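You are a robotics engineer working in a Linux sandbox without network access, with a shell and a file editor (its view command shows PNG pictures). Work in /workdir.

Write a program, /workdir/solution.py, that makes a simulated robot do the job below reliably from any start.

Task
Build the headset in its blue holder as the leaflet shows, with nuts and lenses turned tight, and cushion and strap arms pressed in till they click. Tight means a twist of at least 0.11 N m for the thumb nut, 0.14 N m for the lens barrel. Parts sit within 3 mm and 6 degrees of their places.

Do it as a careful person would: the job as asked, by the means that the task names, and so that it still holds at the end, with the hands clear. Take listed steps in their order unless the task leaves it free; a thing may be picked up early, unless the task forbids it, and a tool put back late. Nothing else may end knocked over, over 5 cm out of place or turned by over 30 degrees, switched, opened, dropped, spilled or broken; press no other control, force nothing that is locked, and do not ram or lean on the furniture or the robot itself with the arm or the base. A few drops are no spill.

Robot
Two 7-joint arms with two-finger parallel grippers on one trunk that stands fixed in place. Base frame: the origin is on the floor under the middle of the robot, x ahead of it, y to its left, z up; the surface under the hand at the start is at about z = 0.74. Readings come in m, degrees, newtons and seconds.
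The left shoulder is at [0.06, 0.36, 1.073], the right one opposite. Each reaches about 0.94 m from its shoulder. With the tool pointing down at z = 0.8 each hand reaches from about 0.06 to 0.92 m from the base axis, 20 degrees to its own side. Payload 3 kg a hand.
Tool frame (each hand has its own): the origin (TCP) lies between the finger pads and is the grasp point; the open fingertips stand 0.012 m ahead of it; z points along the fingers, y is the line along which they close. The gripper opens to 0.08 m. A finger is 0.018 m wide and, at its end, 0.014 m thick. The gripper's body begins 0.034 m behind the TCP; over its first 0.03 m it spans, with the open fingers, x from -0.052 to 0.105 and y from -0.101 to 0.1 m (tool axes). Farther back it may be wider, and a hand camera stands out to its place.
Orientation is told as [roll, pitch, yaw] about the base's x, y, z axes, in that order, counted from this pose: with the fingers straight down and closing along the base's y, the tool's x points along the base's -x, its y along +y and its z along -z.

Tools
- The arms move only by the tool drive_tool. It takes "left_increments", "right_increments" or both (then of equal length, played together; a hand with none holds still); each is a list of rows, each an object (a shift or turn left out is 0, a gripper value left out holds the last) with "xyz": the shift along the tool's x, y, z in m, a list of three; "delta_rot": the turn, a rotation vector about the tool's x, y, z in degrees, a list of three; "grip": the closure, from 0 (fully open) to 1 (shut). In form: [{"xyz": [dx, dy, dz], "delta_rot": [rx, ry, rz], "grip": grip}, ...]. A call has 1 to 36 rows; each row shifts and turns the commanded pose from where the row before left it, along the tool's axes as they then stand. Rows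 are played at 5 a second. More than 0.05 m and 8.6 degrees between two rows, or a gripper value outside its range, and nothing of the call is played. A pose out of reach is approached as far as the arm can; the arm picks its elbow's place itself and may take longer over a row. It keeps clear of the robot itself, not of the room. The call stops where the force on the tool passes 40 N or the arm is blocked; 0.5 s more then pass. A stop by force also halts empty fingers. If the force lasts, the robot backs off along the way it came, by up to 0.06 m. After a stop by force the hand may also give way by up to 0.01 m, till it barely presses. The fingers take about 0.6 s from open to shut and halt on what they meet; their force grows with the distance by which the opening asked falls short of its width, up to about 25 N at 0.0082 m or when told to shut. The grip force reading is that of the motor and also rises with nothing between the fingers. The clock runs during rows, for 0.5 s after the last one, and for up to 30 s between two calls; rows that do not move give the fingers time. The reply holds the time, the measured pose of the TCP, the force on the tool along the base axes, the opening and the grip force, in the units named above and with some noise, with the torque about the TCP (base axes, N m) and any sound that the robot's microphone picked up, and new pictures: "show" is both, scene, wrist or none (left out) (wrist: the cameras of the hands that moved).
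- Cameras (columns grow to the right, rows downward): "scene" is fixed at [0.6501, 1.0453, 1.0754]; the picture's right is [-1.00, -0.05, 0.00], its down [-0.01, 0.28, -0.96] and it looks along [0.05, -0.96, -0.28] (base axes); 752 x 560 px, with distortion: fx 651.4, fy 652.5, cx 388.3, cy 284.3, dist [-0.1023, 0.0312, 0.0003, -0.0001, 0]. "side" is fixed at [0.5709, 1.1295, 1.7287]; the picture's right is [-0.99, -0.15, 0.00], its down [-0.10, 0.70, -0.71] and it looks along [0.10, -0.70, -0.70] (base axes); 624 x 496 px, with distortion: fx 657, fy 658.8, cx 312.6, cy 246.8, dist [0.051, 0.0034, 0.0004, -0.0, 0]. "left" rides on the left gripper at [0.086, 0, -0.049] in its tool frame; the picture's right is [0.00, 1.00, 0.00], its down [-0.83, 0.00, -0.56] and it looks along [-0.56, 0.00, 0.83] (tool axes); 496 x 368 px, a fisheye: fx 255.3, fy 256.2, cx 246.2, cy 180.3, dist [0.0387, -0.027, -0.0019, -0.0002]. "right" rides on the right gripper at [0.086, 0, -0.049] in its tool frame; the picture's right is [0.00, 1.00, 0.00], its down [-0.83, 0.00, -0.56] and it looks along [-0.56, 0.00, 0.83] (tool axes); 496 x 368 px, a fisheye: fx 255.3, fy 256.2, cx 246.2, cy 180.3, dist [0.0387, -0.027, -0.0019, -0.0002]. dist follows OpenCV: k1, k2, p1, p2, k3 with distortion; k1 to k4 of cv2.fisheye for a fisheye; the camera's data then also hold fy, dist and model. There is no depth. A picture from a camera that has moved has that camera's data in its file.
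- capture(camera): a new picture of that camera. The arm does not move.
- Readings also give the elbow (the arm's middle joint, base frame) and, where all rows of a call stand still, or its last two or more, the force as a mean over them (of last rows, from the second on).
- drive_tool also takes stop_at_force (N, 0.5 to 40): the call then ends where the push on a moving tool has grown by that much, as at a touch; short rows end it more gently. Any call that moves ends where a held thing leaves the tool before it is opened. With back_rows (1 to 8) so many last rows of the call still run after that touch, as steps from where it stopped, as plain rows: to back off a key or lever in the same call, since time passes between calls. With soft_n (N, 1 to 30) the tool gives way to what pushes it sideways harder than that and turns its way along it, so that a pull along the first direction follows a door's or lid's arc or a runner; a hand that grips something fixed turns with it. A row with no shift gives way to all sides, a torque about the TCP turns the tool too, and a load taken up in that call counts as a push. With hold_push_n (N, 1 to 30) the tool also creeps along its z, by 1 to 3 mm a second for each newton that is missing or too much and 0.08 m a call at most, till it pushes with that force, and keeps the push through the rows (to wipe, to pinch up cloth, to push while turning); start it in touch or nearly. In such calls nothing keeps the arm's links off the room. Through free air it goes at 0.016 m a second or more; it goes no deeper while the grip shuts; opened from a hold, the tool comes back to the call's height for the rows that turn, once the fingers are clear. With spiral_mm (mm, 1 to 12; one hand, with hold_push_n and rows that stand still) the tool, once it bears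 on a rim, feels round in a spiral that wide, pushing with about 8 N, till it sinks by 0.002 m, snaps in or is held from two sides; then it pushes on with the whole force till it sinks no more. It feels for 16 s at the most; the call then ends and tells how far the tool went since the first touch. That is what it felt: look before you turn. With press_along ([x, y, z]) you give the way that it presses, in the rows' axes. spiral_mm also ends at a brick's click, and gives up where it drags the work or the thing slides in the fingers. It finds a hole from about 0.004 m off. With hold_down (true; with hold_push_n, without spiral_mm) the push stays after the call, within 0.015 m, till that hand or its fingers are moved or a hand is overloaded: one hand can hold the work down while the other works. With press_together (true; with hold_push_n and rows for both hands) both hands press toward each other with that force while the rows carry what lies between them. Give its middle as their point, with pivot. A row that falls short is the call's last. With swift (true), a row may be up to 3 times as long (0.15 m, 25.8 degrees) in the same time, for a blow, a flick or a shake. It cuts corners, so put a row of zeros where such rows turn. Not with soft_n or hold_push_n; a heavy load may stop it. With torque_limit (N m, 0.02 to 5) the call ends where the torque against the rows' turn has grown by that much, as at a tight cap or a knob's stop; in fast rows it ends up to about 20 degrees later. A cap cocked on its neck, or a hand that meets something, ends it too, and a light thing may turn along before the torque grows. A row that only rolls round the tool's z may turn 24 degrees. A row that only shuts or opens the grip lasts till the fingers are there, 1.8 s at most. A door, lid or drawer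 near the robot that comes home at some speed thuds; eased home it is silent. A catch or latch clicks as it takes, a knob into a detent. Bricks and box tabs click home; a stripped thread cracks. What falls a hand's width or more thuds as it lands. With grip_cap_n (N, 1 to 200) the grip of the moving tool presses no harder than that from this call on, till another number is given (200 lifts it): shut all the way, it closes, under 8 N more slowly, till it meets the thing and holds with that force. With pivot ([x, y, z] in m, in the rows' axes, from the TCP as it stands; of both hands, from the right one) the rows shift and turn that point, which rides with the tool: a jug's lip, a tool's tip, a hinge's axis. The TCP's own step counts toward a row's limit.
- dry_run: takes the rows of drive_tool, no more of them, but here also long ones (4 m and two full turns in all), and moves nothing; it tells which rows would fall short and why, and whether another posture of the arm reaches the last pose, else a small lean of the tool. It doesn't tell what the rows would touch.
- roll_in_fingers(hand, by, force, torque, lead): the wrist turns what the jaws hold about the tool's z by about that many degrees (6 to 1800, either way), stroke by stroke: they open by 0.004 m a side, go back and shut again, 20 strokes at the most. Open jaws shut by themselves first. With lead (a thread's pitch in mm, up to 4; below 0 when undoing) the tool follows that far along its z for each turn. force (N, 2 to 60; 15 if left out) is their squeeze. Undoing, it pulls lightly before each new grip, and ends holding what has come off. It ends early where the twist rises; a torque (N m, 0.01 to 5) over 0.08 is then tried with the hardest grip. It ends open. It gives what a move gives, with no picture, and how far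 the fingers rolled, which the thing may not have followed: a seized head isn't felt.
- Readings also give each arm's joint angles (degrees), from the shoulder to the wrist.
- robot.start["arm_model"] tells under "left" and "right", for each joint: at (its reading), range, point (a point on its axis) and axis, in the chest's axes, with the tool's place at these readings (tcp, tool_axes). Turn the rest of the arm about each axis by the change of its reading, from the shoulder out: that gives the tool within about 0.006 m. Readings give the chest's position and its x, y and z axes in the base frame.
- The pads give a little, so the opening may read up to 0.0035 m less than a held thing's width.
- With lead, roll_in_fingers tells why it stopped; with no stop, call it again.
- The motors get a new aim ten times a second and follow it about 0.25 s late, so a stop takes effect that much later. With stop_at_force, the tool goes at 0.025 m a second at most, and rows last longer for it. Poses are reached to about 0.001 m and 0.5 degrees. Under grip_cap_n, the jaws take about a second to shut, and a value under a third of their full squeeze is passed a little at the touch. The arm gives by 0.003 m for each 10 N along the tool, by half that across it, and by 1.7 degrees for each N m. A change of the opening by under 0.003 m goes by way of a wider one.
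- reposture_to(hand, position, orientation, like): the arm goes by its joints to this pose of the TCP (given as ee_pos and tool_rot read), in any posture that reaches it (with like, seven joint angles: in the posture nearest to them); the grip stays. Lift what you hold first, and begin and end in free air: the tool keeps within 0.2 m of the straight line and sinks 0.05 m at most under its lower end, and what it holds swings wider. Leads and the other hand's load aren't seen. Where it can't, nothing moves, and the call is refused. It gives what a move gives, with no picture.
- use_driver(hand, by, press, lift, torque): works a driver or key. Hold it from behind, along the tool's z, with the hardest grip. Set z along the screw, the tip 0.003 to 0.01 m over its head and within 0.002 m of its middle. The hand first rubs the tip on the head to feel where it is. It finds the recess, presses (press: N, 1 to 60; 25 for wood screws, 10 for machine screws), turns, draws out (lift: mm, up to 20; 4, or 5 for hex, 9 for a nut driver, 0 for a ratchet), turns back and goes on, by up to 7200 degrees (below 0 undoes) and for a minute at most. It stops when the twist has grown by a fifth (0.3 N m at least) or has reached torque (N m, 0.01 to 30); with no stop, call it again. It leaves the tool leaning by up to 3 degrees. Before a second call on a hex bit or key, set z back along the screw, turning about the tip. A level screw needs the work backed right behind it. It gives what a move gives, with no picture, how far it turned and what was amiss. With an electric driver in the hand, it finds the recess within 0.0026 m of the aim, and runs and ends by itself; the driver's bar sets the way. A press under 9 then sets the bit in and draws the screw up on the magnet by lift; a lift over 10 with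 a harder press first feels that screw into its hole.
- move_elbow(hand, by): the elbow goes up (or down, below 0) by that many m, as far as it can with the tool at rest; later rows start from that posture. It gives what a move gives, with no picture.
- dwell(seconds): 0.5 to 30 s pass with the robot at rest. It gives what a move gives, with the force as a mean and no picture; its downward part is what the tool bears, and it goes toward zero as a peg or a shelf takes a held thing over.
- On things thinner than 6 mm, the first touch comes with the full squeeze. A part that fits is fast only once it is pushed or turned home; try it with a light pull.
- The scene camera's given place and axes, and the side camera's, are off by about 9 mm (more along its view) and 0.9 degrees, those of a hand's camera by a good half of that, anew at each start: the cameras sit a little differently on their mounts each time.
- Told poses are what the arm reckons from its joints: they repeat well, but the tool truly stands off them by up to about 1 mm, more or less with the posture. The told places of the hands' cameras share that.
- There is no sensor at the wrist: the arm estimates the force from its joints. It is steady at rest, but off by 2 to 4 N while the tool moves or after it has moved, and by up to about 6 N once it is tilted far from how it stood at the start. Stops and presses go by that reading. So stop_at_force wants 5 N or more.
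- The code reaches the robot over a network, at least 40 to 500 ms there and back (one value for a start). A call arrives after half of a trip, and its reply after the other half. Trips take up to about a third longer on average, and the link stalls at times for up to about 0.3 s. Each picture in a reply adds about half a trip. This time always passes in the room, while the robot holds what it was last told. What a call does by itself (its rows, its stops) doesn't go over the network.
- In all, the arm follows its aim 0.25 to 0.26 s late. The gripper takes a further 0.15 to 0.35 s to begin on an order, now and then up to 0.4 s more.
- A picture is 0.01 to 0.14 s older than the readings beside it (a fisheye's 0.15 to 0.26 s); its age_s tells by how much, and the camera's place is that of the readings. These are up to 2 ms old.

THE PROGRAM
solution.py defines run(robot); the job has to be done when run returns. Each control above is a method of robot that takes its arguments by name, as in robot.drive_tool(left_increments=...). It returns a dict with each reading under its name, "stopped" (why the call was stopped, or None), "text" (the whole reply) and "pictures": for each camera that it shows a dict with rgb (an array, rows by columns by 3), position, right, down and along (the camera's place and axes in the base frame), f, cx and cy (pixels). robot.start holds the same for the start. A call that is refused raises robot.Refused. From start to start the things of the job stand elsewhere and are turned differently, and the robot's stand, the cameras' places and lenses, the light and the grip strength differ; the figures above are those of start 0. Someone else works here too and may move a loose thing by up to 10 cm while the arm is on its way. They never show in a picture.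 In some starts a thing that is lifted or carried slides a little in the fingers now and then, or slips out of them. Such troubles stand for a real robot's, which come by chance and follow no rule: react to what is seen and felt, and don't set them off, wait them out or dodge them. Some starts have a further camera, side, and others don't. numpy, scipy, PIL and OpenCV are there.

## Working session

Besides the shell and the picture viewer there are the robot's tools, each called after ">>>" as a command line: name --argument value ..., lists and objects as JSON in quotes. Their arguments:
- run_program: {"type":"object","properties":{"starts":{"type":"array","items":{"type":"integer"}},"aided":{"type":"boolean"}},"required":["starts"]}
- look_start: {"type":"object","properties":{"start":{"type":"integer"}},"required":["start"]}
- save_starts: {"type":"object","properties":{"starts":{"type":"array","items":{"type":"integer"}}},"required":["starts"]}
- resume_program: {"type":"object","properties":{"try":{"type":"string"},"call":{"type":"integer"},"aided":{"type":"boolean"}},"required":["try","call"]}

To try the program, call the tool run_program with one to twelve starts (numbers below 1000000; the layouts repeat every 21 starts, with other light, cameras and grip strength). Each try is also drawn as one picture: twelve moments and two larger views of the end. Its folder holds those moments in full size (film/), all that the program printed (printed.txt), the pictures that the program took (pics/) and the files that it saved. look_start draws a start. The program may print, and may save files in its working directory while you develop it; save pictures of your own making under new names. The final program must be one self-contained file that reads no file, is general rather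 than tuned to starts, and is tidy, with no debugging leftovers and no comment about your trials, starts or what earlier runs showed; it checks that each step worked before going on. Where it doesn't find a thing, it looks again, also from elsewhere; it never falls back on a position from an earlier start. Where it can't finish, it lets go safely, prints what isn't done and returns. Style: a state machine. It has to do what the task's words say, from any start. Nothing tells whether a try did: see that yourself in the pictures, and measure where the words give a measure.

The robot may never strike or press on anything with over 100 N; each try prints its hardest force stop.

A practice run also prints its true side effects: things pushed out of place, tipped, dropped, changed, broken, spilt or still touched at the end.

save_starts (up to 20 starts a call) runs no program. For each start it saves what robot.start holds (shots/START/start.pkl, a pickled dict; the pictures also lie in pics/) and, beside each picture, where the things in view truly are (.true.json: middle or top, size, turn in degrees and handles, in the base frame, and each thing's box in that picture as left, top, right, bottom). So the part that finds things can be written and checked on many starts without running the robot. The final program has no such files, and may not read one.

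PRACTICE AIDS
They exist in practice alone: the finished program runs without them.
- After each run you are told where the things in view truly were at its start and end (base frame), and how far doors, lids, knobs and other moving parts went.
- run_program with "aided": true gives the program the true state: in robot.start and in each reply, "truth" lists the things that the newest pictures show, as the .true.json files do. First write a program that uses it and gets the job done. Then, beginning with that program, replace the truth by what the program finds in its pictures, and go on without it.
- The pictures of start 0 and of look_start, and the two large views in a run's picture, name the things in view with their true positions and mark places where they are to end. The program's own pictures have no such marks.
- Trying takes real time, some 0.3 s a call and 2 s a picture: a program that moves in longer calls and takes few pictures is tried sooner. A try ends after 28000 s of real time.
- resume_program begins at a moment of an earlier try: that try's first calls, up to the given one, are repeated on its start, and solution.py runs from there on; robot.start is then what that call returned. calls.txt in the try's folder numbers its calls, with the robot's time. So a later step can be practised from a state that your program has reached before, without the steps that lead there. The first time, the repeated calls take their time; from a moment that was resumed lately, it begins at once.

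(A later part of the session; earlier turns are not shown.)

```bash
cd /workdir && sed -n 1541,1960p solution.py
```

```text
            for goal in equivalents(kind.shape, seat):
                total = cost + drop_cost(hold.arm, kind, hold.grasp, goal, things, True, limit - cost)
                if total < limit:
                    best, limit = Plan(total, hold.arm, hold.grasp, hold.opening, goal, True), total
            if not kind.shape.period:
                hopeless.add(hold.arm)
    return best


def free_spots(shape, near, things):
    """Poses on the bench where a part could lie, the nearest to a point first, with how cramped they are."""
    spots = plane_points(BENCH_LOW + 60, BENCH_HIGH - [200, 60], 20, BENCH_Z).reshape(-1, 3)
    for spot in spots[np.argsort(np.linalg.norm(spots[:, :2] - near, axis=1))]:
        if room(spot[None] + [0, 0, 2], things) >= 32:
            for yaw in range(0, 360, 30) if shape.period else (0,):
                pose = placed(*spot, yaw)
                if (free := room(apply(pose, solid_points(shape)), things)) >= 22:
                    yield pose, (Shape.BORDER - free) / 15


def plan_to_spot(holds, kind, near, things, onward=lambda spot, limit: 0.0, suits=lambda goal: True):
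    """The best way to a free spot that suits, counting what the way onward from there costs; or None."""
    best, limit, workable = None, math.inf, 0
    for spot, cramped in itertools.islice(free_spots(kind.shape, near, things), 500 if holds else 0):
        later = cramped + onward(spot, limit - cramped - holds[0].cost)
        for hold, goal in itertools.product(holds[:12], equivalents(kind.shape, spot, 60)):
            cost = later + hold.cost + hold.grasp.cost / 2
            goal = goal if hold.grasp.landing is None else goal @ hold.grasp.landing
            if cost < limit:
                cost += drop_cost(hold.arm, kind, hold.grasp, goal, things, False, limit - cost)
                if cost < limit and suits(goal):
                    best, limit = Plan(cost, hold.arm, hold.grasp, hold.opening, goal, False), cost
        workable += best is not None
        if workable >= 60:
            break
    return best


def staged_plan(arms, holds, part, seat, things, later):
    """The best first leg of a way to the seat over a free spot of the bench, or None.

    later are the things as they will be when the part's turn comes.
    """
    kind, endings = part.kind, []
    for arm, grasp in itertools.product(arms, part.grasps if holds else ()):
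        goals = equivalents(kind.shape, seat, 360)
        cost = grasp.cost + min(drop_cost(arm, kind, grasp, goal, later, True) for goal in goals)
        if cost < math.inf:
            endings.append((cost, arm, grasp))
    endings = sorted(endings, key=lambda ending: ending[0])[:10]

    def onward(spot, limit):
        least = math.inf
        for cost, arm, grasp in endings:
            if cost < min(least, limit) and (hold := pick_hold(arm, kind.shape, grasp, spot, later)):
                least = min(least, cost + hold.cost)
        return least

    near = (part.pose[:2, 3] + seat[:2, 3]) / 2 - [80, 0]
    return plan_to_spot(holds, kind, near, things, onward) if endings else None


def righting_plan(arms, holds, part, things):
    """The best way to lay a tipped part down so that it stands, or can be turned on from there; or None."""
    shape = part.kind.shape

    def suits(goal):
        tilt = 90 * round(tilt_of(goal) / 90 - 0.4)
        axes = turn(unit(np.cross(UP, goal[:3, 2])) * (tilt - tilt_of(goal))) @ goal[:3, :3]
        pose = placed(*apply(goal, shape.middle)[:2], BENCH_Z) @ resting(shape, turn_of(axes))
        turns = (grasp for grasp in part.grasps if grasp.landing is not None and tilt_of(grasp.landing) < tilt - 15)
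        holds = (pick_hold(arm, shape, grasp, pose, things) for grasp in turns for arm in arms
                 if abs(pose[2] @ grasp.pose[:, 1]) < 0.15)
        return not tilt or any(hold and hold.cost < 3 for hold in holds)

    return plan_to_spot(holds, part.kind, part.pose[:2, 3] - [100, 0], things, suits=suits)


def plan_move(arms, part, seat, things):
    """How to move a loose part toward its seat, or None if no hand can. One that has tumbled is laid down first."""
    holds = pick_holds(arms, part, things)
    if part.tipped:
        return righting_plan(arms, holds, part, things)
    direct = direct_plan(holds, part.kind, seat, things)
    cost = direct.cost if direct and on_bench(part.pose) else math.inf
    if cost < 3.5 + 4 * part.moves:
        return direct
    staged = staged_plan(arms, holds, part, seat, things, things)
    return staged if staged and staged.cost + 2 < cost else direct


def within_grasp(arms, part, pose, things):
    """Whether some hand could take a part without strain if it lay at a pose."""
    holds = (pick_hold(arm, part.kind.shape, grasp, pose, things) for grasp in part.fit_grasps() for arm in arms)
    return any(hold and hold.cost + max(0, hold.grasp.cost - 2.5) < 3 for hold in holds)


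def drag_ways(arms, part, things):
    """The shifts by which a part could be drawn along the bench, each with its cost, the best first."""
    points, ways = apply(raised(part.pose, 3), solid_points(part.kind.shape)), []
    for x, y in np.concatenate([circle(0, 0, length, 16) for length in (25, 45, 70, 100)]):
        way = np.array([x, y, 0])
        free = [room(points + share * way, things) for share in np.linspace(0, 1, 10)]
        if min(free) > min(free[0], 2) - 1:
            useless = not within_grasp(arms, part, shifted(part.pose, way), things)
            inward = max(arm.spare_reach(frame(DOWN, part.middle + way)) for arm in arms)
            ways.append((math.hypot(x, y) / 30 - free[-1] / 5 + 5 * useless + max(0, -inward) / 15, way))
    return sorted(ways, key=lambda option: option[0])


def touches(spot):
    """The tool's poses that set the shut fingertips on a spot, or one finger of the open hand, which gets farther."""
    for touch, side in itertools.product(pinches(MIDDLE, ALL_ROUND, 0, (0,), (0, 20, 35, 45, 55), 0), (0, -1, 1)):
        tool = placed(*spot) @ touch.pose @ placed(y=side * (WIDEST / 2 + 7))
        yield touch.cost + abs(side), tool, abs(side) * WIDEST


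def drag_plan(arms, part, things):
    """How to press on a part and draw it into the open or into reach, or None.

    The part tips up if the line of the push, which friction slants, meets the bench outside its footing.
    """
    points, ways = apply(part.pose, solid_points(part.kind.shape)), drag_ways(arms, part, things)[:16]
    low, high = points.min(0), points.max(0)
    footing = cv2.convexHull(points[points[:, 2] < low[2] + 3, :2].astype(np.float32))

    def inside(spot):
        return cv2.pointPolygonTest(footing, spot[:2].tolist(), True)

    spots = plane_points(low[:2], high[:2], 1.5, high[2]).reshape(-1, 3)
    depths, best, limit = np.array([inside(spot) for spot in spots]), None, math.inf
    for least, arm in itertools.product((None, 20, 14, 10, 7, 4), arms):
        spot = min(spots[depths >= min(least or 0, depths.max())],
                   key=lambda spot: math.dist(spot, arm.shoulder if least else part.middle))
        slants = [max(0, 4 - inside(spot + 0.5 * (high - low)[2] * unit(way))) for _, way in ways]
        for effort, tool, opening in touches(spot):
            effort += 2 * math.dist(spot[:2], part.middle[:2]) / part.kind.shape.radius + strain(arm, tool, LOOK_HEIGHT)
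            costs = [effort + cost + 1.2 * slant for (cost, _), slant in zip(ways, slants)]
            if min(costs, default=limit) >= limit or gripper_room(tool, opening, things) <= 2:
                continue
            for cost, (_, way) in zip(costs, ways):
                cost += strain(arm, shifted(tool, way), LOOK_HEIGHT) / 2
                if cost < limit and all(gripper_room(shifted(tool, gone * way), opening, things) > 2
                                        for gone in (1, 0.75, 0.5, 0.25)):
                    grasp = Grasp(inverse(part.pose) @ tool, 0, 0.0, False)
                    best, limit = Plan(cost, arm, grasp, opening, shifted(part.pose, way), False), cost
    return best


# ---------------------------------------------------------------- the job

FOUND, LIKELY = 0.3, 0.17
MOVED = 130.0
TOUCH = 8.0
STAYED, SLID, SWUNG = (0.3, 0.3, 0.3, 0.3, 0.4, 0.3), (0.7, 0.3, 3.5, 0.5, 2.5, 0.5), (1.5, 0.3, 3.5, 0.5, 11, 0.5)
NUDGES = 1.3 * np.array([(0, 0, 0), (1, 0, 0), (-1, 0, 0), (0, -1, 0), (0, 1, 0),
                         (1, -1, 0), (-1, -1, 0), (1, 1, 0), (-1, 1, 0)])
SEATED, ASKEW = (0.7, 0.7, 0.5, 0.3, 0.3, 0.7), (1.5, 1.5, 2.5, 2.0, 2.0, 2.0)
FACING_ROBOT = (-120, -60)
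OUTLOOKS = (630, 420), (845, 350), (600, 140)


class Stuck(Exception):
    """The job can't go on."""


TROUBLES = Stuck, ValueError, cv2.error


class Job:
    """The state machine: each state is a method that returns the next state."""

    def __init__(self, robot):
        readings = dict(robot.start)
        self.arms = [Arm(robot, hand, readings) for hand in ('left', 'right')]
        self.places = leaflet_places()
        self.loose = [Part(place.kind) for place in self.places]
        self.holder_shape, self.cover_shape = holder_shape(), cover_shape()
        self.leaflet_shape, self.stand_shape, self.brink_shape = leaflet_shape(), stand_shape(), brink_shape()
        self.holder = self.stand = None
        self.views = [arm.view(readings['pictures'][arm.hand]) for arm in self.arms if arm.hand in readings['pictures']]
        self.place = self.part = self.plan = self.held = None
        self.tries = collections.Counter()

    def step(self, state):
        """Runs a state and gives the next one."""
        try:
            return state()
        except Dropped:
            return self.recover
        except Blocked:
            return self.back_off if self.plan else self.give_up
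        except TROUBLES as why:
            print(f'Giving up: {why}.')
            return self.give_up

    def count(self, what, most):
        """Counts a try at the present place, and gives up after too many."""
        self.tries[what] += 1
        if self.tries[what] > most:
            raise Stuck(f'too many tries to {what} the {self.place.name}')
        return self.tries[what]

    # What is where.

    def assembly(self, upto=None):
        """The holder with the parts fitted so far, or with those that come before a place."""
        places = self.places[:self.places.index(upto)] if upto else [p for p in self.places if p.filled]
        return [(self.holder_shape, self.holder)] + [(p.kind.shape, self.holder @ p.seat) for p in places]

    def fixtures(self, upto=None):
        stand = [] if self.stand is None else [(self.stand_shape, self.stand)]
        return stand + ([] if self.holder is None else [(self.brink_shape, self.holder)] + self.assembly(upto))

    def things(self, without=None, upto=None):
        loose = [(part.kind.shape, part.pose) for part in self.loose if part is not without and part.pose is not None]
        return loose + self.fixtures(upto)

    def note_parts(self, views, kinds, low=BENCH_LOW, high=BENCH_HIGH, least=FOUND):
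        """Takes the best sightings between two corners of the bench as the places of loose parts."""
        seen = []
        for kind in kinds:
            wanted, sure = sum(part.kind is kind for part in self.loose), []
            for view in views:
                if len(sure) >= wanted:
                    break
                for merit, pose in sightings(view, kind.shape, BENCH_Z, low, high, wanted + 2):
                    seen.append((merit, kind, levelled(pose, BENCH_Z)))
                    if merit > 0.5 and all(distance(pose, other) > 14 for other in sure):
                        sure.append(pose)
        unmatched = list(self.loose)
        for merit, kind, pose in sorted(seen, key=lambda sight: -sight[0]):
            gaps = {part: 15 if part.pose is None else distance(part.pose, pose)
                    for part in unmatched if part.kind is kind}
            part = min(gaps, key=gaps.get, default=None)
            if part and gaps[part] < MOVED and merit > (least if gaps[part] <= 15 else 0.45):
                if room(apply(pose, [(0, 0, 4)]), self.things(part)) > 3:
                    part.pose = pose
                    unmatched.remove(part)

    def sight_assembly(self, view, others):
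        """Corrects the headset's pose, which has some play in the holder, by its outermost parts."""
        housing = next(index for index, place in enumerate(self.places) if place.name == 'visor housing')
        things = [(self.cover_shape, self.holder)] + self.assembly()[1:]
        fit = align(view, things[housing + 1:] or things, self.holder, (1.2, 1.2, 0.5, 0.08, 0.08, 0.5), others)
        holder = levelled(fit.change @ self.holder, BENCH_Z)
        if fit.count > 180 and fit.support > (0.3 if distance(holder, self.holder) < 1.5 else 0.42):
            self.plan = self.plan._replace(goal=holder @ inverse(self.holder) @ self.plan.goal)
            self.holder = holder

    def sight_load(self, view):
        """Corrects how the part sits in the fingers, where it may have slid."""
        shape, pose = self.part.kind.shape, view.tool @ self.held
        across = unit(np.cross(view.tool[:3, 1], UP))
        about = frame(np.stack([across, view.tool[:3, 1], np.cross(across, view.tool[:3, 1])], 1), view.tool[:3, 3])
        stayed, slid, swung = (align(view, [(shape, pose)], about, sigma, self.assembly())
                               for sigma in (STAYED, SLID, SWUNG))
        fit = slid if slid.support > stayed.support + (0.06 if self.short_of_seat() > 1.3 else 0.12) else stayed
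        fit = swung if swung.support > fit.support + 0.1 else fit
        self.held = inverse(view.tool) @ fit.change @ pose

    def sight_both(self):
        view = self.plan.arm.look()
        self.sight_load(view)
        self.sight_assembly(view, [(self.part.kind.shape, view.tool @ self.held)])

    # Getting about.

    def clear_way(self, arm, goal, opening):
        """The poses that lead over all things toward a goal. A load is kept low, so that it can't fall far."""
        start, loaded = arm.pose, self.held is not None
        things = self.things(self.part if loaded else None)
        points, radii = gripper_balls(round(opening))
        if loaded:
            load = apply(self.held, solid_points(self.part.kind.shape))
            points, radii = np.r_[points, load], np.r_[radii, np.zeros(len(load))]
        floor = BENCH_Z + (14 if distance(start, goal) < 60 else 26 if loaded else 65)

        def lowest(pose):
            there = apply(pose, points)
            least = floor - there[:, 2].min()
            for lift in (least if loaded else max(least, 0)) + np.arange(0, 260, 6):
                if room(there + [0, 0, lift], things, radii, 10) > 9:
                    break
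            return pose[2, 3] + lift

        way = arm.arc(start, goal, 3)
        heights = np.array([lowest(pose) for pose in way])
        heights[[0, -1]] = np.maximum(heights[[0, -1]], [start[2, 3], goal[2, 3]])
        heights = np.minimum(np.maximum.accumulate(heights), np.maximum.accumulate(heights[::-1])[::-1])
        return [raised(pose, z - pose[2, 3]) for pose, z in zip(way[::3], ndimage.maximum_filter1d(heights, 7)[::3])]

    def travel(self, arm, goal, opening=None, afresh=False):
        """Goes up, across and down to a pose."""
        start, way = arm.pose, self.clear_way(arm, goal, max(arm.width, opening or 0))
        rise = straight(start, way[0], 18) + way[:1] if distance(start, way[0]) > 1 else []
        stride = 45 if self.held is None else 25
        across = [pose for a, b in itertools.pairwise(way) for pose in straight(a, b, stride, 8.2)]
        sink = way[-1:] + straight(way[-1], goal, 18) if distance(way[-1], goal) > 0.1 else []
        grips = {len(rise): opening} if opening is not None and abs(opening - arm.width) > 3 else None
        stopped = arm.follow(rise + across + (sink + [goal] if self.held is None else []), grips)
        if arm.tangled and not afresh:
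            arm.untangle()
            return self.travel(arm, goal, opening, True)
        arm.settle()
        if sink and self.held is not None and not stopped:
            stopped = arm.move(goal, 5, stop_at_force=1.5 * TOUCH)
        if stopped and distance(arm.pose, goal) > 8:
            raise Blocked()

    def make_way(self, arm):
        """Sends the other arm to rest."""
        for other in self.arms:
            if other is not arm and distance(other.pose, other.rest) > 20:
                self.travel(other, other.rest)

    def look_at(self, arm, target, yaw, gap, tilts=(15, 0, -15, 30, -30)):
        """A view of a point from a side and a distance that the arm can manage, or None."""
        for farther, tilt in itertools.product((0, 60, 120), tilts):
            pose = arm.viewpoint(np.array(target, float), yaw, tilt, gap + farther)
            if strain(arm, pose, 0) < 1 and gripper_room(pose, WIDEST, self.things(), 21) > 20:
                with contextlib.suppress(Blocked):
                    self.make_way(arm)
                    self.travel(arm, pose, WIDEST)
                    return arm.look()
                arm.rise(30)
        return None

    def outlooks(self, arm):
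        """Spots from over which an arm's half of the bench can be seen."""
        middle = 0 if self.holder is None else self.holder[1, 3]
        return [np.array([x, middle + arm.side * y, BENCH_Z]) for x, y in OUTLOOKS]

    def overlook(self, arm, yaw):
        return list(filter(None, (self.look_at(arm, spot, yaw, 300) for spot in self.outlooks(arm))))

    def sight_tumbled(self, spot, reach):
        """How the part lies within a reach of a spot, by views from all round."""
        kind, others, close = self.part.kind, self.things(self.part), reach < MOVED
        arm = min(self.arms, key=lambda arm: math.dist(arm.shoulder, spot))
        gap, tilts = (110 + kind.shape.radius, (-10, 5, 20)) if close else (240, (15, 0, 30))
        clear, hindered = [], []
        for yaw in 0, 100, -100, 50, -50, 140, -140:
            if len(clear) < 3 and (view := self.look_at(arm, spot, yaw - arm.side * 45, gap, tilts)):
                (hindered if close and not view.shows(spot[None], others)[0] else clear).append(view)
        views = Views((clear + hindered)[:3] or [arm.look()])
        seats = [self.holder @ place.seat for place in self.places if place.kind is kind]
        return tumbled_sighting(views, kind.shape, kind.spins, spot, reach, others, seats, self.part.refuted)

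    def sight_closely(self):
        """Corrects how the part lies; tells how sure that is."""
        merit, self.part.pose = self.sight_tumbled(self.part.middle, 15 + 0.6 * self.part.kind.shape.radius)
        return merit

    # The states that find things.

    def find_holder(self):
        views = self.views
        for arm in self.arms + [None]:
            seen = [sight for view in views for sight in
                    sightings(view, self.holder_shape, BENCH_Z, count=1, sigma=(4, 4, 4, 0.5, 0.5, 3))]
            merit, pose = max(seen, key=lambda sight: sight.merit, default=(0, None))
            if merit > FOUND:
                self.holder = levelled(pose, BENCH_Z)
                for each in self.arms:
                    each.covers = self.assembly()
                return self.survey
            views = self.overlook(arm, 0) if arm else []
        raise Stuck('the holder was not found')

    def survey(self):
        """Learns how each camera sits from views of the holder, and finds the parts."""
        wide, close = [], []
        for arm in self.arms[::-1]:
            outlooks, views = self.overlook(arm, 0), []
            for gaps in (220, 160), (160, 220):
                views += filter(None, (self.look_at(arm, self.holder[:3, 3], arm.side * yaw, gap)
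                                       for yaw, gap in zip((0, 50, -20, -65, -185, -130), itertools.cycle(gaps))))
                if (holder := calibrate(arm, views, self.holder_shape, self.holder)) is not None:
                    break
            else:
                raise Stuck(f'the {arm.hand} camera does not show the holder well enough')
            self.holder = holder
            for view in outlooks:
                view.remount(arm.mount)
            wide, close = wide + outlooks, close + views
        self.views = []
        self.note_parts(wide + close, dict.fromkeys(part.kind for part in self.loose))
        return self.find_leaflet

    def find_leaflet(self):
        """Finds the leaflet, which the hands have to keep clear of."""
        behind = self.holder @ placed(0, 190)
        low, high = behind[:2, 3] - [100, 250], behind[:2, 3] + [120, 250]
        for arm, yaw in itertools.product(self.arms, (0, 180)):
            view = self.look_at(arm, behind[:3, 3] + [0, 0, 50], yaw, 380, (-10, -25) if yaw == 0 else (50, 40))
            seen = sightings(view, self.leaflet_shape, BENCH_Z, low, high, 2, yaws=FACING_ROBOT) if view else []
            if seen and seen[0].merit > FOUND:
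                self.stand = seen[0].pose @ LEAN
                return self.choose
        self.stand = behind @ LEAN
        return self.choose

    def search(self):
        """Looks over the whole bench for a part that the next place needs, upright and by turns in any way."""
        self.part = part = next(part for part in self.loose if part.kind is self.place.kind and part.pose is None)
        if self.count('find', 5) % 2:
            views = [view for yaw in (0, 180) for arm in self.arms for view in self.overlook(arm, yaw)]
            self.note_parts(views, [part.kind], least=LIKELY)
        else:
            spots = [spot for arm in self.arms for spot in self.outlooks(arm)] + [self.holder[:3, 3]]
            part.pose = max((self.sight_tumbled(spot, 1.3 * MOVED) for spot in spots), key=lambda seen: seen.merit).pose
        return self.choose if part.pose is None else self.examine

    def relocate(self):
        """Looks from farther off whether the part lies upright near where it was last seen."""
        arm, part, was = self.plan.arm, self.part, self.part.pose
        spot, part.pose = was[:2, 3], None
        part.refuted.append(was)
        view = self.look_at(arm, (*spot, BENCH_Z), arm.twist(arm.pose)[0], 240) or arm.look()
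```

```bash
cd /workdir && sed -n 1961,2370p solution.py
```

```text
        self.note_parts([view], dict.fromkeys(other.kind for other in self.loose), spot - MOVED, spot + MOVED)
        if part.pose is not None and on_bench(was) and self.count('relocate', 20) % 2:
            return self.choose
        part.pose = was if part.pose is None else part.pose
        return self.locate

    def locate(self):
        """Looks from all round where the part has come to lie."""
        self.part.pose = self.sight_tumbled(self.part.middle, MOVED).pose
        return self.examine

    def examine(self):
        """Looks whether the part is really there. The longer it has been sought, the less sure the sight has to be.

        One that has fallen into its seat may have clicked there, and would lift the headset if it were taken again.
        """
        part, seat = self.part, self.holder @ self.place.seat
        if self.sight_closely() < 0.21 - 0.012 * self.tries['find']:
            part.pose = None
        elif (self.place.presses and part.kind is self.place.kind and not self.tries['press in']
              and math.dist(part.middle, apply(seat, part.kind.shape.middle)) < 6):
            self.plan = self.plan._replace(goal=seat)
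            return self.press
        return self.choose

    # The states that move a part.

    def choose(self):
        """Settles which part moves next, and how."""
        place = next((place for place in self.places if not place.filled), None)
        if place is None:
            return self.finish
        if place is not self.place:
            self.place, self.tries = place, collections.Counter()
        self.count('fetch', 24)
        if any(self.plan_ahead(part) for part in self.loose):
            return self.approach
        parts = [part for part in self.loose if part.kind is place.kind]
        if any(part.pose is None for part in parts):
            return self.search
        parts = [part for part in parts if not on_bench(part.pose)] or parts
        plans = [(plan_move(self.arms, part, self.holder @ place.seat, self.things(part)), part) for part in parts]
        plans = [(plan, part) for plan, part in plans if plan]
        if plans:
            self.plan, self.part = min(plans, key=lambda option: option[0].cost + 2 * (not option[0].final))
            return self.approach
        self.part = parts[self.count('take', 6) % len(parts)]
        return self.make_room

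    def make_room(self):
        """Frees a part that no hand can take: moves a loose neighbour away, or else draws it into the open."""
        hemmed = self.part
        points = apply(hemmed.pose, solid_points(hemmed.kind.shape))
        for part in self.loose:
            if part is not hemmed and part.pose is not None and room(points, [(part.kind.shape, part.pose)]) < 20:
                things = self.things(part)
                if plan := plan_to_spot(pick_holds(self.arms, part, things), part.kind, part.pose[:2, 3], things,
                                        suits=lambda goal: distance(goal, hemmed.pose) > 110 + part.kind.shape.radius):
                    self.plan, self.part = plan, part
                    return self.approach
        if plan := drag_plan(self.arms, hemmed, self.things(hemmed)):
            self.plan = plan
            return self.approach
        return self.locate

    def plan_ahead(self, part):
        """Plans to move a part away now if the growing headset would keep the hands from it."""
        if part.pose is None or part.kind is self.place.kind or distance(part.pose, self.holder) > 230:
            return False
        place = [place for place in self.places if place.kind is part.kind][-1]
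        if within_grasp(self.arms, part, part.pose, self.assembly(place)):
            return False
        things = self.things(part)
        holds = pick_holds(self.arms, part, things)
        plan = staged_plan(self.arms, holds, part, self.holder @ place.seat, things, self.things(part, place))
        if not holds and self.tries['drag'] < 4 and not pick_holds(self.arms, part, self.fixtures()):
            plan = drag_plan(self.arms, part, things)
            self.tries['drag'] += 1 if plan else 4
        if plan:
            self.plan, self.part = plan, part
        return plan is not None

    def approach(self):
        """Brings the open hand over the part and looks whether it still lies there."""
        arm, part = self.plan.arm, self.part
        self.make_way(arm)
        self.travel(arm, drawn_back(part.pose @ self.plan.grasp.pose, LOOK_HEIGHT), self.plan.opening or WIDEST / 2)
        view, shape, was, others = arm.look(), part.kind.shape, part.pose, self.things(part)
        near, far = (align(view, [(shape, was)], was, lying(shape, was, doubt), others) for doubt in (1.5, 6.0))
        fit = far if near.support < 0.6 and far.support > near.support + 0.08 else near
        pose = fit.change @ was
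        colours = view.colour_match(shape, pose, others) if on_bench(was) else 0.6
        if fit.support < 0.55 and fit.support * colours < LIKELY:
            part.distrust(self.plan.grasp)
            return self.relocate
        part.pose = levelled(pose, BENCH_Z) if on_bench(was) else pose
        if distance(was, pose) > 4:
            return self.choose
        return self.pick if self.plan.grasp.width else self.drag

    def pick(self):
        """Takes the part and measures how it sits in the fingers."""
        arm, part, grasp = self.plan.arm, self.part, self.plan.grasp
        tool = part.pose @ grasp.pose
        arm.move(drawn_back(tool, 22))
        arm.move(tool, 4, stop_at_force=TOUCH)
        if arm.pose[2, 3] < tool[2, 3] + 2:
            arm.set_opening(0)
            if -(4 if grasp.firm else 20) < arm.width - grasp.width < 2 and arm.width > 1:
                doubt = (0.8, 0.8, 0.15, 0.1, 0.1, 2) if grasp.firm else (8, 8, 0.15, 0.1, 0.1, 15)
                doubt = doubt if on_bench(part.pose) else TUMBLED
                merit, pose = sighting(arm.look(), part.kind.shape, part.pose, doubt, self.things(part))
                self.held, arm.loaded = inverse(arm.pose) @ (pose if merit > 0.12 else part.pose), True
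                part.refuted.clear()
                return self.carry if self.plan.final else self.set_down
            arm.set_opening(self.plan.opening)
        part.distrust(grasp)
        arm.rise(LOOK_HEIGHT)
        return self.relocate

    def drag(self):
        """Draws a part that no hand can take to a better spot, with a light push of the fingertips."""
        arm, part = self.plan.arm, self.part
        tool = part.pose @ self.plan.grasp.pose
        arm.set_opening(self.plan.opening)
        arm.move(raised(tool, 15))
        arm.move(raised(tool, -20), 2, stop_at_force=TOUCH)
        way, down = (self.plan.goal - part.pose)[:3, 3], -arm.pose[2, :3]
        arm.move(shifted(arm.pose, way), 2.5, hold_push_n=TOUCH, press_along=down.tolist())
        arm.rise(LOOK_HEIGHT)
        part.pose = self.plan.goal
        return self.locate

    def let_go(self):
        """Stops pushing, so that the fingers won't sink beside the part, and opens them."""
        arm = self.plan.arm
        arm.move(raised(arm.pose, 0.2))
        self.part.pose, self.held = arm.pose @ self.held, None
        opening = max(arm.width, self.plan.grasp.width) + RELEASE_GAP
        roomy = gripper_room(raised(arm.pose, 1), opening + RELEASE_GAP, self.things(self.part)) > 1
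        arm.set_opening(opening + RELEASE_GAP * roomy)

    def set_down(self):
        """Lays the part on the free spot."""
        arm, tumbled = self.plan.arm, not on_bench(self.part.pose)
        tool = self.plan.goal @ inverse(self.held)
        self.travel(arm, raised(tool, 18))
        arm.move(raised(tool, -1), 3, stop_at_force=TOUCH)
        self.let_go()
        if self.part.tipped:
            arm.move(arm.pose @ placed(z=-20))
        arm.rise(LOOK_HEIGHT)
        if tumbled:
            self.sight_closely()
        else:
            self.part.pose = levelled(self.part.pose, BENCH_Z)
            self.part.moves += 1
        return self.choose

    def put_back(self):
        """Takes the part in the fingers to a free spot, without trying to turn it over."""
        arm, part, grasp = self.plan.arm, self.part, self.plan.grasp
        if grasp.landing is not None:
            grasp = grasp._replace(landing=resting(part.kind.shape, turn_of(part.pose)))
        hold = Hold(0.0, arm, grasp, self.plan.opening)
        plan = plan_to_spot([hold], part.kind, arm.pose[:2, 3] - [150, 0], self.things(part))
        if plan is None:
            raise Stuck(f'there is no room to lay the {part.kind.name} down')
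        self.plan = plan
        return self.set_down

    def carry(self):
        """Brings the part over its seat. A big one would hide the headset, so it halts beside it for a look."""
        arm, kind = self.plan.arm, self.part.kind
        if kind.shape.radius > 50:
            self.travel(arm, shifted(self.over_seat(kind.hover + 30), -90 * self.holder[:3, 1]))
            self.sight_both()
            if self.ill_held():
                return self.put_back
        self.travel(arm, self.over_seat(kind.hover + 8))
        return self.insert

    # The states that fit a part.

    def over_seat(self, height):
        """The tool's pose that holds the part at a height over its seat."""
        return raised(self.plan.goal @ inverse(self.held), height)

    def short_of_seat(self):
        """How far the part in the fingers stands over where it should bear."""
        return (self.plan.arm.pose @ self.held)[2, 3] - self.plan.goal[2, 3] - self.part.kind.proud

    def ill_held(self):
        """Whether the part has turned or slid in the fingers too far to be fitted."""
        arm, kind = self.plan.arm, self.part.kind
        return (tilt_of(self.held @ self.plan.grasp.pose) > (4.5 if kind.thread else 8)
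                or arm.width < self.plan.grasp.width - 5
                or gripper_room(self.over_seat(kind.proud), arm.width, self.assembly()) < -1.5)

    def lower(self, tool):
        """Lowers the part until it bears; where it catches, eases it in with small circles."""
        arm, proud, before = self.plan.arm, self.part.kind.proud, math.inf
        arm.move(raised(tool, -2), 2, stop_at_force=TOUCH)
        while 1.3 < (short := self.short_of_seat()) < before - 1:
            pressed, before = raised(tool, proud + short - 2), short
            ring = [shifted(pressed, [radius * math.cos(angle), radius * math.sin(angle), 0])
                    for radius, angle in zip(np.linspace(0.6, 2.0, 15), np.arange(15) * np.pi / 3)]
            arm.follow(ring + [pressed], stop_at_force=2.5 * TOUCH)
            tool = plumb_with(tool, arm.pose)
            arm.move(raised(tool, proud + self.short_of_seat() + 0.5))
            arm.move(raised(tool, -2), 2, stop_at_force=TOUCH)

    def takes_both_studs(self, tool):
        """Lowers a part that rocks in the fingers just past the studs' tips, and looks if it stays level."""
        arm = self.plan.arm
        arm.move(raised(tool, self.part.kind.hover - 7), 1.5, stop_at_force=TOUCH)
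        self.sight_load(arm.look())
        return tilt_of(arm.pose @ self.held) < 1.5 and self.short_of_seat() < self.part.kind.hover - 5

    def insert(self):
        """Lines the part up with its seat by sight and lowers it in; each new try aims a little aside."""
        arm, kind = self.plan.arm, self.part.kind
        tries = self.count('insert', 3 * len(NUDGES)) % len(NUDGES)
        arm.settle()
        self.sight_both()
        if self.ill_held():
            return self.put_back
        tool = shifted(self.over_seat(0), NUDGES[tries - 1] @ self.holder[:3, :3].T)
        arm.move(raised(tool, kind.hover), stop_at_force=2 * TOUCH)
        arm.clicked = False
        if not kind.rocks or self.takes_both_studs(tool):
            self.lower(tool)
            self.sight_both()
            if 1.3 < self.short_of_seat() < 6:
                self.lower(self.over_seat(0))
        if self.short_of_seat() > 1.8:
            arm.move(raised(arm.pose, max(4, tool[2, 3] + kind.hover + 8 - arm.pose[2, 3])), 4)
            if tries:
                return self.insert if tries % 5 else self.carry
            self.part.distrust(self.plan.grasp)
            return self.put_back
        if kind.proud:
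            return self.screw if kind.thread else self.click
        self.let_go()
        return self.inspect

    def height_on_thread(self, expected):
        """How far the part is seen to stand over its seat."""
        goal = self.plan.goal
        fit = align(self.plan.arm.look(), [(self.part.kind.shape, raised(goal, expected))], goal,
                    (0.5, 0.5, 1.5, 0.05, 0.05, 0.01), self.assembly())
        return expected + apply(fit.change, goal[:3, 3])[2] - goal[2, 3]

    def stroke_range(self):
        """The pose where a stroke begins on the seated part, and the stroke's angle."""
        tool = raised(self.plan.goal @ self.plan.grasp.pose, 1.0)
        back, forth = free_roll(self.plan.arm, tool, self.plan.grasp.width, self.assembly())
        return tool @ placed(yaw=back), forth - back

    def screw(self):
        """Starts the part on its thread."""
        arm, thread = self.plan.arm, self.part.kind.thread
        start, angle = self.stroke_range()
        ahead = angle - arm.twist(start)[0] + arm.twist(arm.pose)[0]
        arm.move(raised(arm.pose, -0.5))
        self.part.pose, self.held, arm.loaded = self.plan.goal, None, False
        arm.drive(rolls(min(ahead, 0.7 * thread.angle)))
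        return self.run_down if thread.angle > 2 * angle else self.tighten

    def run_down(self):
        """Runs the part down a long thread with light strokes of the wrist, and ends with a firm one.

        Each stroke begins where the part has drawn the tool to, since a steady push aside would tip the headset.
        """
        arm, kind = self.plan.arm, self.part.kind
        loose, light = self.plan.grasp.width + RELEASE_GAP, self.plan.grasp.width - 2
        start, angle = self.stroke_range()
        advance, height = kind.proud * angle / kind.thread.angle, kind.proud
        for _ in range(4):
            count, was = max(2, round(height / advance)), height
            for _ in range(count):
                height = max(0, height - advance)
                arm.stroke(raised(start, max(0, height - 1)), loose, angle, light)
                start = plumb_with(start, arm.pose)
            height = self.height_on_thread(height)
            if height < 0.4 or height > was - count * advance / 3:
                break
        arm.stroke(start, loose, angle, 0)
        return self.tighten

    def tighten(self):
        """Turns the part on until the wrist feels the twist that it needs.

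        That twist swells and fades as the pads ride over the part's ribs, so each try grips at a new angle.
        """
        arm, thread, loose = self.plan.arm, self.part.kind.thread, self.plan.grasp.width + RELEASE_GAP
        start, angle = self.stroke_range()
        turn_at, spare = self.count('tighten', 16) % 4, max(0, angle - 75)
        if turn_at == 0 and thread.angle > 2 * angle:
            arm.stroke(start, loose, angle, 0)
        arm.stroke(start @ placed(yaw=np.clip(spare / 2 + 11 * (turn_at - 1), 0, spare)), loose)
        reply = arm.call('roll_in_fingers', hand=arm.hand, by=55, force=25, torque=thread.torque)
        if 'shut on nothing' in reply['text']:
            arm.rise(LOOK_HEIGHT)
            return self.locate
        return self.inspect if 'rose to the torque' in reply['text'] else self.tighten

    def click(self):
        """Presses the part in with the grip until it clicks."""
        arm = self.plan.arm
        if not arm.clicked:
            resting = arm.aim
            arm.move(raised(resting, -8), 2)
            arm.move(resting, 4)
        self.let_go()
        return self.inspect if arm.clicked else self.press

    def press(self):
        """Presses on the part from above with the fingertips. If no click is heard, their height has to tell."""
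        self.count('press in', 4)
        self.plan.arm.rise(40)
        self.part.pose = self.plan.goal
        ways = [(strain(arm, self.holder @ way.pose, 25) + way.cost + (arm is not self.plan.arm), arm, way)
                for arm in self.arms for way in self.place.presses]
        _, arm, way = min(ways, key=lambda option: option[0])
        tool = self.holder @ way.pose
        self.plan = self.plan._replace(arm=arm)
        self.make_way(arm)
        self.travel(arm, raised(tool, 20), way.width)
        arm.set_opening(way.width)
        arm.clicked = False
        for force in 21, 27, 33:
            arm.move(raised(tool, -14), 2, stop_at_force=force)
            if arm.clicked:
                return self.inspect
            off = arm.pose[2, 3] - tool[2, 3]
            arm.move(raised(tool, max(off, 0) + 6))
        return self.inspect if abs(off) < 2.5 else self.locate

    def inspect(self):
        """Looks whether the part sits in its place, if need be from more sides; else it is loose again."""
        arm, part, shape = self.plan.arm, self.part, self.part.kind.shape
        arm.rise(40)
        yaw = arm.twist(arm.pose)[0]
        for turned in 0, 50, -50:
            view = turned and self.look_at(arm, self.plan.goal[:3, 3], yaw + turned, 140) or arm.look()
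            self.sight_assembly(view, [(shape, self.plan.goal)])
            goal, others = self.plan.goal, self.assembly()
            seated, askew = (align(view, [(shape, goal)], goal, sigma, others) for sigma in (SEATED, ASKEW))
            points = apply(goal, solid_points(shape))
            off = (apply(askew.change, points) - points)[:, 2].max()
            if not part.kind.proud and off > 2.5 and askew.support > max(0.5, seated.support + 0.12):
                self.count('seat', 4)
                part.pose = askew.change @ goal
                return self.choose
            colours = 1 if part.kind.proud else view.colour_match(shape, goal, others, fitted=True)
            if seated.support > 0.65 or seated.support * colours > LIKELY:
                self.place.filled = True
                self.loose.remove(part)
                return self.choose
        return self.locate

    # The states after a mishap, and the last ones.

    def recover(self):
        """Goes on after the part has slipped out of the fingers."""
        print(f'The {self.part.kind.name} slipped out of the fingers; looking for it.')
        arm = self.plan.arm
        self.part.pose, self.held = arm.pose @ self.held, None
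        self.part.pose = raised(self.part.pose, BENCH_Z + 15 - self.part.middle[2])
        arm.rise(30)
        return self.locate

    def back_off(self):
        """Goes on after an arm was stopped on its way."""
        self.count('reach', 6)
        for arm in self.arms:
            if distance(arm.pose, arm.rest) > 20:
                arm.rise(40)
        if self.part in self.loose:
            self.part.distrust(self.plan.grasp)
        return self.choose if self.held is None else self.put_back

    def give_up(self):
        """Lays down what a hand holds, and opens the fingers."""
        with contextlib.suppress(Blocked, Dropped, *TROUBLES):
            if self.held is not None:
                self.put_back()
                self.set_down()
            elif self.plan:
                self.plan.arm.set_opening(self.plan.opening)
        return self.finish

    def finish(self):
        """Takes the hands clear and tells what isn't done."""
        for arm in self.arms:
            with contextlib.suppress(Blocked, Dropped, *TROUBLES):
                self.travel(arm, arm.rest)
        missing = [place.name for place in self.places if not place.filled]
        print('Not fitted: ' + ', '.join(missing) + '.' if missing else 'The headset is built.')


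def run(robot):
    job = Job(robot)
    state = job.find_holder
    while state:
        state = job.step(state)
```

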